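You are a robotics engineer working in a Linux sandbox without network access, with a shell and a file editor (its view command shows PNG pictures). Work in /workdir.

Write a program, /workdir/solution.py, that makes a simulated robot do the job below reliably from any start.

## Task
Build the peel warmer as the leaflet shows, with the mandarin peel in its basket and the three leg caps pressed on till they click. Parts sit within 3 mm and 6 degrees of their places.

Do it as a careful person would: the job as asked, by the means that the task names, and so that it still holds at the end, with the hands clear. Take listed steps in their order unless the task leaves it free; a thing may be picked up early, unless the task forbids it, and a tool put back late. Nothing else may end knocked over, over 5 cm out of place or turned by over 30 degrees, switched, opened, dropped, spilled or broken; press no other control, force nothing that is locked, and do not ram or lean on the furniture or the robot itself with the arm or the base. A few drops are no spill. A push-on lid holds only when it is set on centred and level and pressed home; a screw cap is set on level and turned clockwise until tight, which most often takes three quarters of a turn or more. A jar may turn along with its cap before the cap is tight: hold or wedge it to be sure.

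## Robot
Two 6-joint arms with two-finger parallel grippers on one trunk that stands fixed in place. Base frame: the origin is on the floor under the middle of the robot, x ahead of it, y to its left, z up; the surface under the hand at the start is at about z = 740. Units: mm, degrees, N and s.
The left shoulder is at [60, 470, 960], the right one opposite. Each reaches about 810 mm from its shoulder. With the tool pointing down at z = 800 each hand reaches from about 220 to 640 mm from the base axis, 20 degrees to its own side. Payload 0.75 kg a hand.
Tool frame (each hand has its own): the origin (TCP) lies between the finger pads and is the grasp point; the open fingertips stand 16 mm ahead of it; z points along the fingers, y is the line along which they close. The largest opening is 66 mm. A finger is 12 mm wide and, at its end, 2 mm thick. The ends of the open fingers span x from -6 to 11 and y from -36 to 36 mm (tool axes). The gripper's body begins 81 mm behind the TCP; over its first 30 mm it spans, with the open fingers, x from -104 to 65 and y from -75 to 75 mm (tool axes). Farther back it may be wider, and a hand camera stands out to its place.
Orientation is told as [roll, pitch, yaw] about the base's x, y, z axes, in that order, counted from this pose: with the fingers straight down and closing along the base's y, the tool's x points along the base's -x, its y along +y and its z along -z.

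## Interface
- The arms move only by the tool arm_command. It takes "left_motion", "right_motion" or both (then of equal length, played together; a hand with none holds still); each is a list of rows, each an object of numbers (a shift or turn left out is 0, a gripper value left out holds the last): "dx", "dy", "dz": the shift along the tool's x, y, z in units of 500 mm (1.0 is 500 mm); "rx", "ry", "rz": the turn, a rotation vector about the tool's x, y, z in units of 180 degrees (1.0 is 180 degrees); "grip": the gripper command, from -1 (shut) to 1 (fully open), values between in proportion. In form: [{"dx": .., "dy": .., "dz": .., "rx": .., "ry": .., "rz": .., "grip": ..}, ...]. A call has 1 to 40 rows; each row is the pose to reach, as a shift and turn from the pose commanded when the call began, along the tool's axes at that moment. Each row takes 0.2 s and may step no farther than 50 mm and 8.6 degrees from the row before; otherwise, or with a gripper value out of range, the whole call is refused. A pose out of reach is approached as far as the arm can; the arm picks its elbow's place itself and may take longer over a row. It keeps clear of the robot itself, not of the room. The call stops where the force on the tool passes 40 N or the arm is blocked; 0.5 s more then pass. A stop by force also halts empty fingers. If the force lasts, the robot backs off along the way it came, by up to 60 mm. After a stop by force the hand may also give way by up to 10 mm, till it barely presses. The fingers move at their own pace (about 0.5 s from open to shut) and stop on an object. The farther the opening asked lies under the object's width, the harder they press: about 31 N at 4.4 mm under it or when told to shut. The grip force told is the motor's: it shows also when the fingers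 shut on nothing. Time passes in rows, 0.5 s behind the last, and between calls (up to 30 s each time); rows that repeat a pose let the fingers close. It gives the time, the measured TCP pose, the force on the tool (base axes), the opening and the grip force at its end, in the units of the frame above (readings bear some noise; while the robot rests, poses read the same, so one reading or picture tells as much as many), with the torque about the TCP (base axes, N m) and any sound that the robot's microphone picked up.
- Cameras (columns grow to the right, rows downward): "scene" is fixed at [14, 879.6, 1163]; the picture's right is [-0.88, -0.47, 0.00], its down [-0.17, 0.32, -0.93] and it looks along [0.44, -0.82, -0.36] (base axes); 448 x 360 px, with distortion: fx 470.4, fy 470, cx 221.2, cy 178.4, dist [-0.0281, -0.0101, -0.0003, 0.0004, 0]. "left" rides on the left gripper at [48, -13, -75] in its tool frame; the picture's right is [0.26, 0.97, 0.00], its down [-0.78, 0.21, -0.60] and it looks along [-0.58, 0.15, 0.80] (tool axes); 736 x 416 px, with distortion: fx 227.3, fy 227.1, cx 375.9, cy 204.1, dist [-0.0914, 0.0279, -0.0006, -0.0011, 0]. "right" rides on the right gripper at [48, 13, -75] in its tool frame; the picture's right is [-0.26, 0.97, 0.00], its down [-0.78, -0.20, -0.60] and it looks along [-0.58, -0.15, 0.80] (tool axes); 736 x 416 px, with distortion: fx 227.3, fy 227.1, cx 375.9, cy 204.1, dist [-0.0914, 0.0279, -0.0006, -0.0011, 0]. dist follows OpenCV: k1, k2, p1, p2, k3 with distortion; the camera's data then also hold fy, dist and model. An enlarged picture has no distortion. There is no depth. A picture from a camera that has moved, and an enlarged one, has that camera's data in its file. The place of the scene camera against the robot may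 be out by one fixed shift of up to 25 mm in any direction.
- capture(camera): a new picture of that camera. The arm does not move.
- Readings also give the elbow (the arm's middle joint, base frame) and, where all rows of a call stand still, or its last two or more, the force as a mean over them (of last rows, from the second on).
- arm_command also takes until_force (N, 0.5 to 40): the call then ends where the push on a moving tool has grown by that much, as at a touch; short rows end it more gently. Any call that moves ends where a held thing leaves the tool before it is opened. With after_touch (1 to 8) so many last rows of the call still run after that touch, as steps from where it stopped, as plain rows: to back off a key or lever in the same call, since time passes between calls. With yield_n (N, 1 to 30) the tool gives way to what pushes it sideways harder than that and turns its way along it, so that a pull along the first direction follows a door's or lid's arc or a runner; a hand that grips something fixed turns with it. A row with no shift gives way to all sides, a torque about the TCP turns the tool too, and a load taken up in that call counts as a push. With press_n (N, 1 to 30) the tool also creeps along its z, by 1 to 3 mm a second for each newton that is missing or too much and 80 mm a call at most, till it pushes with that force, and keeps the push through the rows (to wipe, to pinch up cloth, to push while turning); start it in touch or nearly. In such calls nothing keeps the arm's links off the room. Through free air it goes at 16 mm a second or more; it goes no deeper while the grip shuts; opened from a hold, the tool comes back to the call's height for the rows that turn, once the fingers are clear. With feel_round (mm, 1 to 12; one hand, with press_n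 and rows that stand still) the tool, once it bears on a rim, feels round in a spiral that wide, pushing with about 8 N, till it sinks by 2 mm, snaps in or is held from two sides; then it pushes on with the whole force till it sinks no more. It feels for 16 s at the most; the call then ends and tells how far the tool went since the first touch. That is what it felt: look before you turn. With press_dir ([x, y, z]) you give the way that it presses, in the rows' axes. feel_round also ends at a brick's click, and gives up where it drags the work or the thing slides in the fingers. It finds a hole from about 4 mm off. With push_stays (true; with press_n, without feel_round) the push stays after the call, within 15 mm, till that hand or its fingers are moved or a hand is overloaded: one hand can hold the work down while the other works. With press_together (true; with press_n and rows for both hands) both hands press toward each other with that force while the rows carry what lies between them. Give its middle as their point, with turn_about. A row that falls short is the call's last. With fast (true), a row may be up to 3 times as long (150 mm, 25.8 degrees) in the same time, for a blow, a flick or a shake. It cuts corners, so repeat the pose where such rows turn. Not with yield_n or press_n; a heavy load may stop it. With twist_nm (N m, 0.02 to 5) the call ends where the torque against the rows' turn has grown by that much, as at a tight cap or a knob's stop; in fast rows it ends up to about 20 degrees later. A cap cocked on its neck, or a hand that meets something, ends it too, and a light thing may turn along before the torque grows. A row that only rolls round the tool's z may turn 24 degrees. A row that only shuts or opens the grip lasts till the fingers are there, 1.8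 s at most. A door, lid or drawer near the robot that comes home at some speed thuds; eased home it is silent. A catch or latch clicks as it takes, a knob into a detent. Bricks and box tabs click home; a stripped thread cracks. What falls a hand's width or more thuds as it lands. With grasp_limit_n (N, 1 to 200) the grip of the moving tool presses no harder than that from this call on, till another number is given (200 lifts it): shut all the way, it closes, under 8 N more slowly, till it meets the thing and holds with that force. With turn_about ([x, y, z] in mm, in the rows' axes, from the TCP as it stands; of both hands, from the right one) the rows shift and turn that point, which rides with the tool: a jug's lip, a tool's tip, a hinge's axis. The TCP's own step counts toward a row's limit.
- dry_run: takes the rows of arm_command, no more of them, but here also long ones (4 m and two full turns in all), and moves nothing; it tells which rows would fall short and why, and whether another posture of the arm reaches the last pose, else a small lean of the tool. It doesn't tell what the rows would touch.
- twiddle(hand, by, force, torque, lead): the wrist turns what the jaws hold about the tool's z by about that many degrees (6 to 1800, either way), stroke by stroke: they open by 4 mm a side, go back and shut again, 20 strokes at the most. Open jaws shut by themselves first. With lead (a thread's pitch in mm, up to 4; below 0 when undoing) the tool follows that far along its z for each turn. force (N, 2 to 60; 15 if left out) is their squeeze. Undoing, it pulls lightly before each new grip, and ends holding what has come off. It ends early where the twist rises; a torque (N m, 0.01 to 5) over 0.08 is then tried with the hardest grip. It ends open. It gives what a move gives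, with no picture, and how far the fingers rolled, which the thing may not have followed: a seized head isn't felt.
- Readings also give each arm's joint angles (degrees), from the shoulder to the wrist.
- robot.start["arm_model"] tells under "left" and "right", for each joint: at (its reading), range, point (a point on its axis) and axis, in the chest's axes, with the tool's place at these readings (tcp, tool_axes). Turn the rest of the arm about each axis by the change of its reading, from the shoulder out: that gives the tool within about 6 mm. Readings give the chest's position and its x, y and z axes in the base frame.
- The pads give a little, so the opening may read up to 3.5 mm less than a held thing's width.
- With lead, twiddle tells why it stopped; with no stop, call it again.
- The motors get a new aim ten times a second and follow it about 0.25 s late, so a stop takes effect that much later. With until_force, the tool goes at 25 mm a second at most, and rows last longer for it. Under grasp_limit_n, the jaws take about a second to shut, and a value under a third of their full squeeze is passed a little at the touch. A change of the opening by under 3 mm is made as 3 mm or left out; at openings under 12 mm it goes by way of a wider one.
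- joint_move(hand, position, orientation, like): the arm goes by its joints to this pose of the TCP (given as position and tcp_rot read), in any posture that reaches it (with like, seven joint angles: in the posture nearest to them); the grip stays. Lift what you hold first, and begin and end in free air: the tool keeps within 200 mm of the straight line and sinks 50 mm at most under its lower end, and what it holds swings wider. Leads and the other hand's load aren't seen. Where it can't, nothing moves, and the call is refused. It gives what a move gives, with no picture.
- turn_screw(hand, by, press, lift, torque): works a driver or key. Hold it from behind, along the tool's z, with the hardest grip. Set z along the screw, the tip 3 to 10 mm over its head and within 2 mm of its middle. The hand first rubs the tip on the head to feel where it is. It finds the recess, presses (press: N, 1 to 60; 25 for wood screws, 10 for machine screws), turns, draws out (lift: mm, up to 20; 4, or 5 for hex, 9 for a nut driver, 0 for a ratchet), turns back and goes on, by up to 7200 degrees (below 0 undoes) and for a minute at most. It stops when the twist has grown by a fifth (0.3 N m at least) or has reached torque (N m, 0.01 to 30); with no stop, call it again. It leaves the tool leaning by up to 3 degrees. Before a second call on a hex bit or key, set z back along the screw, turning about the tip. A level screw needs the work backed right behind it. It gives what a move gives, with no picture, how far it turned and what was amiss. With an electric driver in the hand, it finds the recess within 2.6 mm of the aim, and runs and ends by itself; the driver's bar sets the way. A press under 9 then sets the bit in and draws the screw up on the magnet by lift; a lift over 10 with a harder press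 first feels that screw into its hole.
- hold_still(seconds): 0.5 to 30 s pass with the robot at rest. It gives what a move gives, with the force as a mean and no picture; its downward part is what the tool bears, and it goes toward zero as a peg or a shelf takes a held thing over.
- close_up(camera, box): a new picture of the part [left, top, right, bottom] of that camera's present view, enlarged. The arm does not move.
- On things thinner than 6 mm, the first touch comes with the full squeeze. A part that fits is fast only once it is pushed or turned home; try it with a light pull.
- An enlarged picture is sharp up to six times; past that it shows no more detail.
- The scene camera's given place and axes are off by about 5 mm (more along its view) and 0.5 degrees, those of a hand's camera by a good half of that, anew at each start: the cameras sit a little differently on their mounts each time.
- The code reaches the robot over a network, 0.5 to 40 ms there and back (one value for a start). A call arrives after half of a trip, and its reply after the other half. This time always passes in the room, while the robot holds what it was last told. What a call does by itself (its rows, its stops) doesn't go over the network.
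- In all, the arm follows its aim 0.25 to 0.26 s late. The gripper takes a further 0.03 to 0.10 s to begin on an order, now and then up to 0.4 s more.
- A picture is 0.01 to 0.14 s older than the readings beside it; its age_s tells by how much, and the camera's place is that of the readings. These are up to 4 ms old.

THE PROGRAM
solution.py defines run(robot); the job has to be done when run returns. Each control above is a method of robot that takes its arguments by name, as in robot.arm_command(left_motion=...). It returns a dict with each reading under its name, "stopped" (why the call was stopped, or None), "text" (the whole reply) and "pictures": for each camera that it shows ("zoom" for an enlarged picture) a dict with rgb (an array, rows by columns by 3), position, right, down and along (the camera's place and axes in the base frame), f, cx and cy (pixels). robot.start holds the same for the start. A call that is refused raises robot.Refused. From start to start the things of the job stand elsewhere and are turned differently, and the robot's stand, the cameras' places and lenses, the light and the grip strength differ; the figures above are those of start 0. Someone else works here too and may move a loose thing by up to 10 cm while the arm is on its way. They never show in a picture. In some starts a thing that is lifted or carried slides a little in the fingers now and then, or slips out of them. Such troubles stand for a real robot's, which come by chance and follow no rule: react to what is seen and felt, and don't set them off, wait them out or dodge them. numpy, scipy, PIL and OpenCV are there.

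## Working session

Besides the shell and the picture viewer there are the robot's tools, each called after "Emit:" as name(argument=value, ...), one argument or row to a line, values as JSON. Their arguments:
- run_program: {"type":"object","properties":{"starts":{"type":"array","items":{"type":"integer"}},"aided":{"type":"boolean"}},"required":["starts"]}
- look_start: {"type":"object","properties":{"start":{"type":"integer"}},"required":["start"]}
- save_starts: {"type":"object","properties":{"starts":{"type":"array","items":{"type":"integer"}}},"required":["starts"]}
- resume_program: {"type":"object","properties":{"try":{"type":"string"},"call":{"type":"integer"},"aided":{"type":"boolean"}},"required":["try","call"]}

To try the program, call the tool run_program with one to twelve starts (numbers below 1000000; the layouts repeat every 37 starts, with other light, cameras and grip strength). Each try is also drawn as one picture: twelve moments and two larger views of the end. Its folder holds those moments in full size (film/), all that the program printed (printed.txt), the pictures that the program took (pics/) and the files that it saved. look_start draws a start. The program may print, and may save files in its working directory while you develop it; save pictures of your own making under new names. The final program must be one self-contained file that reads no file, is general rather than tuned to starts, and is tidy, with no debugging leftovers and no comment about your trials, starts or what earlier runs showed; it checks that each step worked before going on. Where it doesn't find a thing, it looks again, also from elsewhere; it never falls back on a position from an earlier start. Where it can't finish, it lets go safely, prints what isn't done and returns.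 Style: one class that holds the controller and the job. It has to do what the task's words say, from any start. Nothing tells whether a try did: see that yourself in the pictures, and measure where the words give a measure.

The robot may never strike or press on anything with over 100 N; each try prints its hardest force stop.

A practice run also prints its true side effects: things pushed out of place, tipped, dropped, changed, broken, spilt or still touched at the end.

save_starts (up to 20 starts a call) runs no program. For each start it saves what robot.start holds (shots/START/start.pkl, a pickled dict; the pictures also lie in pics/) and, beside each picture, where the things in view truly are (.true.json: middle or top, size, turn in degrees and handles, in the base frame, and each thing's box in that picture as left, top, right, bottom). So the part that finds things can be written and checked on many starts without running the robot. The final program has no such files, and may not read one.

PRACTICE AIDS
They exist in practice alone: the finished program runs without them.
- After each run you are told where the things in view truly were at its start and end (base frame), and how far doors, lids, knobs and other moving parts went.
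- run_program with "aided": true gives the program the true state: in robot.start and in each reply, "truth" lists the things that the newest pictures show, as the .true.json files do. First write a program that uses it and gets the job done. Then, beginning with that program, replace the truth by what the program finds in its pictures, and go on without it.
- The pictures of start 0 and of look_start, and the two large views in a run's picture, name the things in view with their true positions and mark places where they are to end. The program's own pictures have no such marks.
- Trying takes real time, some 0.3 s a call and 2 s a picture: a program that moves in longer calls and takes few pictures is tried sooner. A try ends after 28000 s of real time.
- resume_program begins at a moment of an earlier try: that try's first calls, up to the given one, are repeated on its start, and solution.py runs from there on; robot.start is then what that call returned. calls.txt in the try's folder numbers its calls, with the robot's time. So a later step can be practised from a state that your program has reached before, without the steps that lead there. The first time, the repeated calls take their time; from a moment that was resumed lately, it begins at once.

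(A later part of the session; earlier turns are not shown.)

Emit:
run_program(
  starts=[48,58,41,39,44,50],
)

```text
start 48: the program ran to its end; ended at 1715 s after 1371 calls; force stops 0; side effects: none; picture: runs/047_start48/film.png
truly, at the start (base frame, mm): peel warmer base middle [497.0, 17.0, 755.0], turned -97.0 degrees; tealight holder middle [317.0, 141.0, 754.0], turned 91.0 degrees; tealight middle [334.0, 295.0, 756.0], turned 26.0 degrees; glass chimney middle [355.0, 402.0, 774.0], turned 38.0 degrees; brass leg middle [412.0, 170.0, 807.0], turned -87.0 degrees; brass leg middle [477.0, 173.0, 807.0], turned -87.0 degrees; brass leg middle [542.0, 177.0, 807.0], turned -87.0 degrees; pot ring middle [478.0, 334.0, 759.0], turned -87.0 degrees; copper pot middle [516.0, -155.0, 776.0], turned -89.0 degrees; steeping basket middle [579.0, -274.0, 772.0], turned 176.0 degrees; mandarin peel middle [373.0, -337.0, 758.0], turned -157.0 degrees; copper lid middle [413.0, -228.0, 764.0], turned -89.0 degrees; leg cap middle [388.0, -123.0, 757.0], turned 168.0 degrees; leg cap middle [450.0, -309.0, 757.0], turned 155.0 degrees; leg cap middle [344.0, -99.0, 757.0], turned 83.0 degrees; peel warmer parts board middle [426.0, 286.0, 753.0], turned -87.0 degrees
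truly, at the end (base frame, mm): peel warmer base middle [497.0, 17.0, 755.0], turned -97.0 degrees; tealight holder middle [497.0, 17.0, 758.0], turned 4.0 degrees; tealight middle [497.0, 16.0, 767.0], turned -167.0 degrees; glass chimney middle [497.0, 16.0, 778.0], turned 82.0 degrees; brass leg middle [559.0, 10.0, 812.0], turned -30.0 degrees; brass leg middle [460.0, -33.0, 812.0], turned -86.0 degrees; brass leg middle [473.0, 74.0, 811.0], turned -89.0 degrees; pot ring middle [493.0, 26.0, 856.0], turned 24.0 degrees; copper pot middle [497.0, 17.0, 850.0], turned -2.0 degrees; steeping basket middle [497.0, 17.0, 867.0], turned 166.0 degrees; mandarin peel middle [498.0, 18.0, 855.0], turned -30.0 degrees; copper lid middle [497.0, 17.0, 898.0], turned 10.0 degrees; leg cap middle [473.0, 74.0, 869.0], turned 149.0 degrees; leg cap middle [460.0, -33.0, 869.0], turned 88.0 degrees; leg cap middle [559.0, 10.0, 869.0], turned 141.0 degrees; peel warmer parts board middle [426.0, 286.0, 753.0], turned -87.0 degrees
tealight holder: INJECTED
tealight: INJECTED
glass chimney: INJECTED
leg: INJECTED
pot ring: INJECTED
pot ring: it is not where it was
leg cap: INJECTED
copper pot: INJECTED
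steeping basket: INJECTED
mandarin peel: INJECTED
copper lid: INJECTED
right hand: stopped in row 20 (right hand): the held thing left the tool; the commanded pose is now the measured one
The peel warmer is built.
cpu 173

start 58: the program ran to its end; ended at 1618 s after 1358 calls; force stops 0; side effects: none; picture: runs/047_start58/film.png
truly, at the start (base frame, mm): peel warmer base middle [545.0, 19.0, 755.0], turned 3.0 degrees; tealight holder middle [397.0, 149.0, 754.0], turned 5.0 degrees; tealight middle [380.0, 245.0, 756.0], turned -90.0 degrees; glass chimney middle [359.0, 379.0, 774.0], turned -12.0 degrees; brass leg middle [465.0, 165.0, 807.0], turned -90.0 degrees; brass leg middle [530.0, 165.0, 807.0], turned -90.0 degrees; brass leg middle [595.0, 165.0, 807.0], turned -90.0 degrees; pot ring middle [539.0, 325.0, 759.0], turned -90.0 degrees; copper pot middle [560.0, -158.0, 776.0], turned -90.0 degrees; steeping basket middle [647.0, -290.0, 770.0], turned 36.0 degrees; mandarin peel middle [447.0, -122.0, 758.0], turned 131.0 degrees; copper lid middle [358.0, -373.0, 764.0], turned 158.0 degrees; leg cap middle [377.0, -207.0, 757.0], turned 75.0 degrees; leg cap middle [534.0, -382.0, 757.0], turned 20.0 degrees; leg cap middle [471.0, -311.0, 757.0], turned -132.0 degrees; peel warmer parts board middle [485.0, -250.0, 744.0], turned -90.0 degrees
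truly, at the end (base frame, mm): peel warmer base middle [545.0, 19.0, 755.0], turned 3.0 degrees; tealight holder middle [545.0, 20.0, 758.0], turned -93.0 degrees; tealight middle [545.0, 19.0, 767.0], turned -8.0 degrees; glass chimney middle [545.0, 20.0, 778.0], turned 49.0 degrees; brass leg middle [601.0, -9.0, 812.0], turned -10.0 degrees; brass leg middle [493.0, -14.0, 811.0], turned -88.0 degrees; brass leg middle [542.0, 81.0, 811.0], turned -105.0 degrees; pot ring middle [537.0, 14.0, 856.0], turned 123.0 degrees; copper pot middle [544.0, 18.0, 850.0], turned 5.0 degrees; steeping basket middle [544.0, 18.0, 867.0], turned -135.0 degrees; mandarin peel middle [547.0, 20.0, 855.0], turned -43.0 degrees; copper lid middle [544.0, 19.0, 898.0], turned -27.0 degrees; leg cap middle [542.0, 81.0, 869.0], turned 155.0 degrees; leg cap middle [493.0, -14.0, 869.0], turned -27.0 degrees; leg cap middle [601.0, -10.0, 869.0], turned 177.0 degrees; peel warmer parts board middle [487.0, 279.0, 753.0], turned -90.0 degrees
tealight holder: INJECTED
tealight: INJECTED
glass chimney: INJECTED
leg: INJECTED
pot ring: INJECTED
leg cap: INJECTED
leg cap: it is not where it was
copper pot: INJECTED
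steeping basket: INJECTED
mandarin peel: INJECTED
copper lid: INJECTED
The peel warmer is built.
cpu 148

start 41: the program ran to its end; ended at 1563 s after 1310 calls; force stops 0; side effects: none; picture: runs/047_start41/film.png
truly, at the start (base frame, mm): peel warmer base middle [535.0, 15.0, 755.0], turned -90.0 degrees; tealight holder middle [333.0, 160.0, 752.0], turned 123.0 degrees; tealight middle [395.0, 410.0, 756.0], turned -6.0 degrees; glass chimney middle [410.0, 258.0, 774.0], turned 87.0 degrees; brass leg middle [465.0, 177.0, 807.0], turned -87.0 degrees; brass leg middle [530.0, 180.0, 807.0], turned -87.0 degrees; brass leg middle [595.0, 184.0, 807.0], turned -87.0 degrees; pot ring middle [532.0, 341.0, 759.0], turned -87.0 degrees; copper pot middle [578.0, -224.0, 776.0], turned 88.0 degrees; steeping basket middle [557.0, -366.0, 772.0], turned 77.0 degrees; mandarin peel middle [383.0, -394.0, 758.0], turned 147.0 degrees; copper lid middle [367.0, -126.0, 764.0], turned -78.0 degrees; leg cap middle [446.0, -88.0, 749.0], turned -90.0 degrees; leg cap middle [432.0, -334.0, 757.0], turned -52.0 degrees; leg cap middle [362.0, -204.0, 757.0], turned 68.0 degrees; peel warmer parts board middle [476.0, -270.0, 744.0], turned -93.0 degrees
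truly, at the end (base frame, mm): peel warmer base middle [535.0, 15.0, 755.0], turned -90.0 degrees; tealight holder middle [535.0, 15.0, 758.0], turned -126.0 degrees; tealight middle [535.0, 16.0, 767.0], turned 32.0 degrees; glass chimney middle [536.0, 15.0, 778.0], turned 154.0 degrees; brass leg middle [597.0, 15.0, 811.0], turned -152.0 degrees; brass leg middle [504.0, -39.0, 811.0], turned -178.0 degrees; brass leg middle [504.0, 69.0, 811.0], turned -105.0 degrees; pot ring middle [530.0, 7.0, 856.0], turned 150.0 degrees; copper pot middle [536.0, 16.0, 850.0], turned 79.0 degrees; steeping basket middle [535.0, 16.0, 866.0], turned 170.0 degrees; copper lid middle [535.0, 16.0, 897.0], turned -74.0 degrees; leg cap middle [504.0, -39.0, 869.0], turned -42.0 degrees; leg cap middle [504.0, 69.0, 869.0], turned 55.0 degrees; leg cap middle [597.0, 15.0, 869.0], turned -9.0 degrees; peel warmer parts board middle [479.0, 293.0, 753.0], turned -87.0 degrees; peel warmer parts board middle [477.0, -270.0, 744.0], turned -93.0 degrees
tealight holder: INJECTED
tealight: INJECTED
glass chimney: INJECTED
leg: INJECTED
pot ring: INJECTED
leg cap: INJECTED
copper pot: INJECTED
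steeping basket: INJECTED
mandarin peel: INJECTED
copper lid: INJECTED
The peel warmer is built.
cpu 147

start 39: the program ran to its end; ended at 1687 s after 1430 calls; force stops 0; side effects: none; picture: runs/047_start39/film.png
truly, at the start (base frame, mm): peel warmer base middle [535.0, -35.0, 755.0], turned -90.0 degrees; tealight holder middle [346.0, 156.0, 754.0], turned -168.0 degrees; tealight middle [521.0, 213.0, 756.0], turned 1.0 degrees; glass chimney middle [405.0, 355.0, 774.0], turned 98.0 degrees; brass leg middle [437.0, 158.0, 807.0], turned -92.0 degrees; brass leg middle [502.0, 156.0, 807.0], turned -92.0 degrees; brass leg middle [567.0, 154.0, 807.0], turned -92.0 degrees; pot ring middle [517.0, 316.0, 759.0], turned -92.0 degrees; copper pot middle [560.0, -208.0, 776.0], turned -90.0 degrees; steeping basket middle [651.0, -383.0, 769.0], turned 170.0 degrees; mandarin peel middle [367.0, -152.0, 758.0], turned 151.0 degrees; copper lid middle [457.0, -280.0, 764.0], turned -90.0 degrees; leg cap middle [421.0, -501.0, 749.0], turned 8.0 degrees; leg cap middle [445.0, -208.0, 757.0], turned 53.0 degrees; leg cap middle [506.0, -446.0, 757.0], turned -44.0 degrees; peel warmer parts board middle [485.0, -300.0, 744.0], turned -90.0 degrees
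truly, at the end (base frame, mm): peel warmer base middle [535.0, -35.0, 755.0], turned -90.0 degrees; tealight holder middle [535.0, -35.0, 758.0], turned -167.0 degrees; tealight middle [535.0, -35.0, 767.0], turned -87.0 degrees; glass chimney middle [535.0, -34.0, 778.0], turned 14.0 degrees; brass leg middle [504.0, -89.0, 812.0], turned -178.0 degrees; brass leg middle [504.0, 19.0, 811.0], turned -101.0 degrees; pot ring middle [544.0, -35.0, 856.0], turned -90.0 degrees; copper pot middle [535.0, -34.0, 850.0], turned -88.0 degrees; steeping basket middle [535.0, -35.0, 867.0], turned -151.0 degrees; mandarin peel middle [534.0, -35.0, 855.0], turned 66.0 degrees; copper lid middle [534.0, -35.0, 898.0], turned 20.0 degrees; leg cap middle [597.0, -35.0, 869.0], turned -116.0 degrees; leg cap middle [504.0, 19.0, 869.0], turned 145.0 degrees; leg cap middle [504.0, -89.0, 869.0], turned 1.0 degrees; peel warmer parts board middle [485.0, -300.0, 744.0], turned -90.0 degrees; peel warmer parts board middle [461.0, 273.0, 753.0], turned -92.0 degrees
tealight holder: INJECTED
tealight: INJECTED
glass chimney: INJECTED
leg: INJECTED
pot ring: INJECTED
leg cap: INJECTED
copper pot: INJECTED
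steeping basket: INJECTED
mandarin peel: INJECTED
copper lid: INJECTED
The peel warmer is built.
cpu 144

start 44: the program ran to its end; ended at 1784 s after 1426 calls; force stops 0; side effects: none; picture: runs/047_start44/film.png
truly, at the start (base frame, mm): peel warmer base middle [448.0, 71.0, 755.0], turned 3.0 degrees; tealight holder middle [355.0, 208.0, 754.0], turned -123.0 degrees; tealight middle [303.0, 282.0, 756.0], turned -57.0 degrees; glass chimney middle [280.0, 418.0, 772.0], turned -29.0 degrees; brass leg middle [415.0, 215.0, 807.0], turned -90.0 degrees; brass leg middle [480.0, 215.0, 807.0], turned -90.0 degrees; brass leg middle [545.0, 215.0, 807.0], turned -90.0 degrees; pot ring middle [489.0, 375.0, 759.0], turned -90.0 degrees; copper pot middle [517.0, -97.0, 776.0], turned -91.0 degrees; steeping basket middle [518.0, -305.0, 772.0], turned -65.0 degrees; mandarin peel middle [368.0, -255.0, 758.0], turned 8.0 degrees; copper lid middle [413.0, -168.0, 764.0], turned -91.0 degrees; leg cap middle [329.0, -387.0, 749.0], turned -177.0 degrees; leg cap middle [389.0, -334.0, 757.0], turned 29.0 degrees; leg cap middle [276.0, -66.0, 749.0], turned -106.0 degrees; peel warmer parts board middle [441.0, -188.0, 744.0], turned -91.0 degrees
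truly, at the end (base frame, mm): peel warmer base middle [448.0, 71.0, 755.0], turned 3.0 degrees; tealight holder middle [449.0, 70.0, 758.0], turned 156.0 degrees; tealight middle [449.0, 70.0, 767.0], turned -58.0 degrees; glass chimney middle [448.0, 71.0, 778.0], turned 61.0 degrees; brass leg middle [503.0, 42.0, 812.0], turned -148.0 degrees; brass leg middle [396.0, 38.0, 811.0], turned -114.0 degrees; brass leg middle [445.0, 133.0, 811.0], turned -103.0 degrees; pot ring middle [457.0, 67.0, 856.0], turned -117.0 degrees; copper pot middle [448.0, 71.0, 850.0], turned -45.0 degrees; steeping basket middle [449.0, 71.0, 866.0], turned 34.0 degrees; mandarin peel middle [447.0, 72.0, 855.0], turned 170.0 degrees; copper lid middle [449.0, 71.0, 897.0], turned -86.0 degrees; leg cap middle [503.0, 42.0, 869.0], turned 98.0 degrees; leg cap middle [396.0, 38.0, 869.0], turned -34.0 degrees; leg cap middle [445.0, 133.0, 869.0], turned -179.0 degrees; peel warmer parts board middle [434.0, 331.0, 753.0], turned -90.0 degrees
tealight holder: INJECTED
tealight: INJECTED
glass chimney: INJECTED
leg: INJECTED
pot ring: INJECTED
leg cap: not seated yet
leg cap: INJECTED
copper pot: INJECTED
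steeping basket: INJECTED
mandarin peel: INJECTED
copper lid: INJECTED
copper lid: stopped in row 7 (left hand): the held thing left the tool; the commanded pose is now the measured one
The peel warmer is built.
cpu 182

start 50: the program ran to its end; ended at 1510 s after 1288 calls; force stops 0; side effects: none; picture: runs/047_start50/film.png
truly, at the start (base frame, mm): peel warmer base middle [511.0, -29.0, 755.0], turned -88.0 degrees; tealight holder middle [381.0, 273.0, 754.0], turned 27.0 degrees; tealight middle [497.0, 392.0, 756.0], turned 87.0 degrees; glass chimney middle [394.0, 372.0, 774.0], turned 67.0 degrees; brass leg middle [452.0, 130.0, 807.0], turned -94.0 degrees; brass leg middle [517.0, 125.0, 807.0], turned -94.0 degrees; brass leg middle [581.0, 121.0, 807.0], turned -94.0 degrees; pot ring middle [536.0, 285.0, 759.0], turned -94.0 degrees; copper pot middle [578.0, -219.0, 776.0], turned 8.0 degrees; steeping basket middle [556.0, -394.0, 772.0], turned 5.0 degrees; mandarin peel middle [431.0, -163.0, 758.0], turned -77.0 degrees; copper lid middle [345.0, -172.0, 764.0], turned 101.0 degrees; leg cap middle [353.0, -429.0, 757.0], turned 10.0 degrees; leg cap middle [530.0, -307.0, 757.0], turned -39.0 degrees; leg cap middle [384.0, -244.0, 757.0], turned 138.0 degrees; peel warmer parts board middle [485.0, -300.0, 744.0], turned -90.0 degrees
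truly, at the end (base frame, mm): peel warmer base middle [511.0, -29.0, 755.0], turned -88.0 degrees; tealight holder middle [511.0, -29.0, 758.0], turned -27.0 degrees; tealight middle [512.0, -28.0, 767.0], turned -132.0 degrees; glass chimney middle [511.0, -29.0, 778.0], turned 153.0 degrees; brass leg middle [573.0, -27.0, 811.0], turned -158.0 degrees; brass leg middle [481.0, -84.0, 812.0], turned -176.0 degrees; brass leg middle [479.0, 24.0, 811.0], turned -110.0 degrees; pot ring middle [506.0, -37.0, 856.0], turned 152.0 degrees; copper pot middle [511.0, -30.0, 850.0], turned 116.0 degrees; steeping basket middle [512.0, -30.0, 867.0], turned 108.0 degrees; copper lid middle [512.0, -29.0, 898.0], turned -177.0 degrees; leg cap middle [573.0, -27.0, 869.0], turned -37.0 degrees; leg cap middle [481.0, -84.0, 869.0], turned -109.0 degrees; leg cap middle [479.0, 24.0, 869.0], turned 80.0 degrees; peel warmer parts board middle [485.0, -300.0, 744.0], turned -90.0 degrees; peel warmer parts board middle [479.0, 243.0, 753.0], turned -94.0 degrees
tealight holder: INJECTED
tealight: INJECTED
glass chimney: INJECTED
leg: INJECTED
pot ring: INJECTED
leg cap: INJECTED
copper pot: INJECTED
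steeping basket: INJECTED
mandarin peel: INJECTED
copper lid: INJECTED
The peel warmer is built.
cpu 138
```

```bash
cd /workdir && python3 tools/final.py solution.py && wc -l solution.py && python3 -m py_compile solution.py && head -60 solution.py && grep -n "open(\|pickle\|truth\|hook" solution.py | head
```

```text
1902 lines
1901 solution.py
"""Builds the peel warmer in the leaflet's order.

Each arm first learns its own errors by sighting the base from several sides. The parts are found by their colours
and measured by fitting their outlines in the hands' cameras. Each is then picked up, measured in the fingers, lined
up over its seat, lowered by feel and checked; a part that slips, falls or has been moved is looked for again.
Lengths are in mm, and poses are 4 by 4 matrices in the robot's base frame.
"""
from itertools import product
from types import SimpleNamespace as Record

import cv2
import numpy as np
from scipy.ndimage import distance_transform_edt
from scipy.optimize import least_squares
from scipy.spatial import ConvexHull
from scipy.spatial.transform import Rotation

TABLE = 740.0  # about the height of the table
BOARD = 8.0  # thickness of the boards that the parts come on
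CELL = 2.0  # size of a cell of the table's map
GRID = np.stack(np.meshgrid(np.arange(200, 800, CELL), np.arange(-800, 800, CELL), [0], indexing="ij"), -1)[:, :, 0]
SEARCH_AREA = GRID[20:250:10, 85:-85:10].reshape(-1, 3)
FOUND = 0.4  # share of a part's edges that a picture has to show
FAINT = ("chimney", "peel")  # parts with weak or ragged edges
ROLLERS = ("holder", "tealight", "cap")  # parts that may be laid on their side
NESTED = ("pot", "basket", "lid")  # parts that sit in one another, each with some play
DEPTH_BIAS = 1.5  # by how much the fitted outline of a nested part lies too far from the camera
# Bearings and slopes from which to look at a part, and sideways shifts with which to try a seat.
LOOKS = ((0, 0.55), (45, 0.7), (-45, 0.7), (0, 0.3), (0, 0.9), (80, 0.5), (-80, 0.5))
SEARCH_PATTERN = ((0, 0), (0, 0), (1.3, 0.8), (-1.3, 0.8), (0, -1.5), (0, 2.7), (-2.3, -1.4), (2.3, -1.4))


# ---- Geometry

EX, EY, EZ = np.eye(3)


def unit(v):
    v = np.asarray(v, float)
    return v / np.maximum(np.linalg.norm(v, axis=-1, keepdims=True), 1e-9)


def turn(vector):
    """Rotation matrix of a rotation vector (radians)."""
    return cv2.Rodrigues(np.asarray(vector, float))[0]


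def turn_vector(matrix):
    return Rotation.from_matrix(matrix).as_rotvec()


def angle(a, b):
    return np.degrees(np.arccos(np.clip(unit(a) @ unit(b), -1, 1)))


def pose(position=(0, 0, 0), rotation=np.eye(3)):
    result = np.eye(4)
    result[:3, :3], result[:3, 3] = rotation, position
    return result
```

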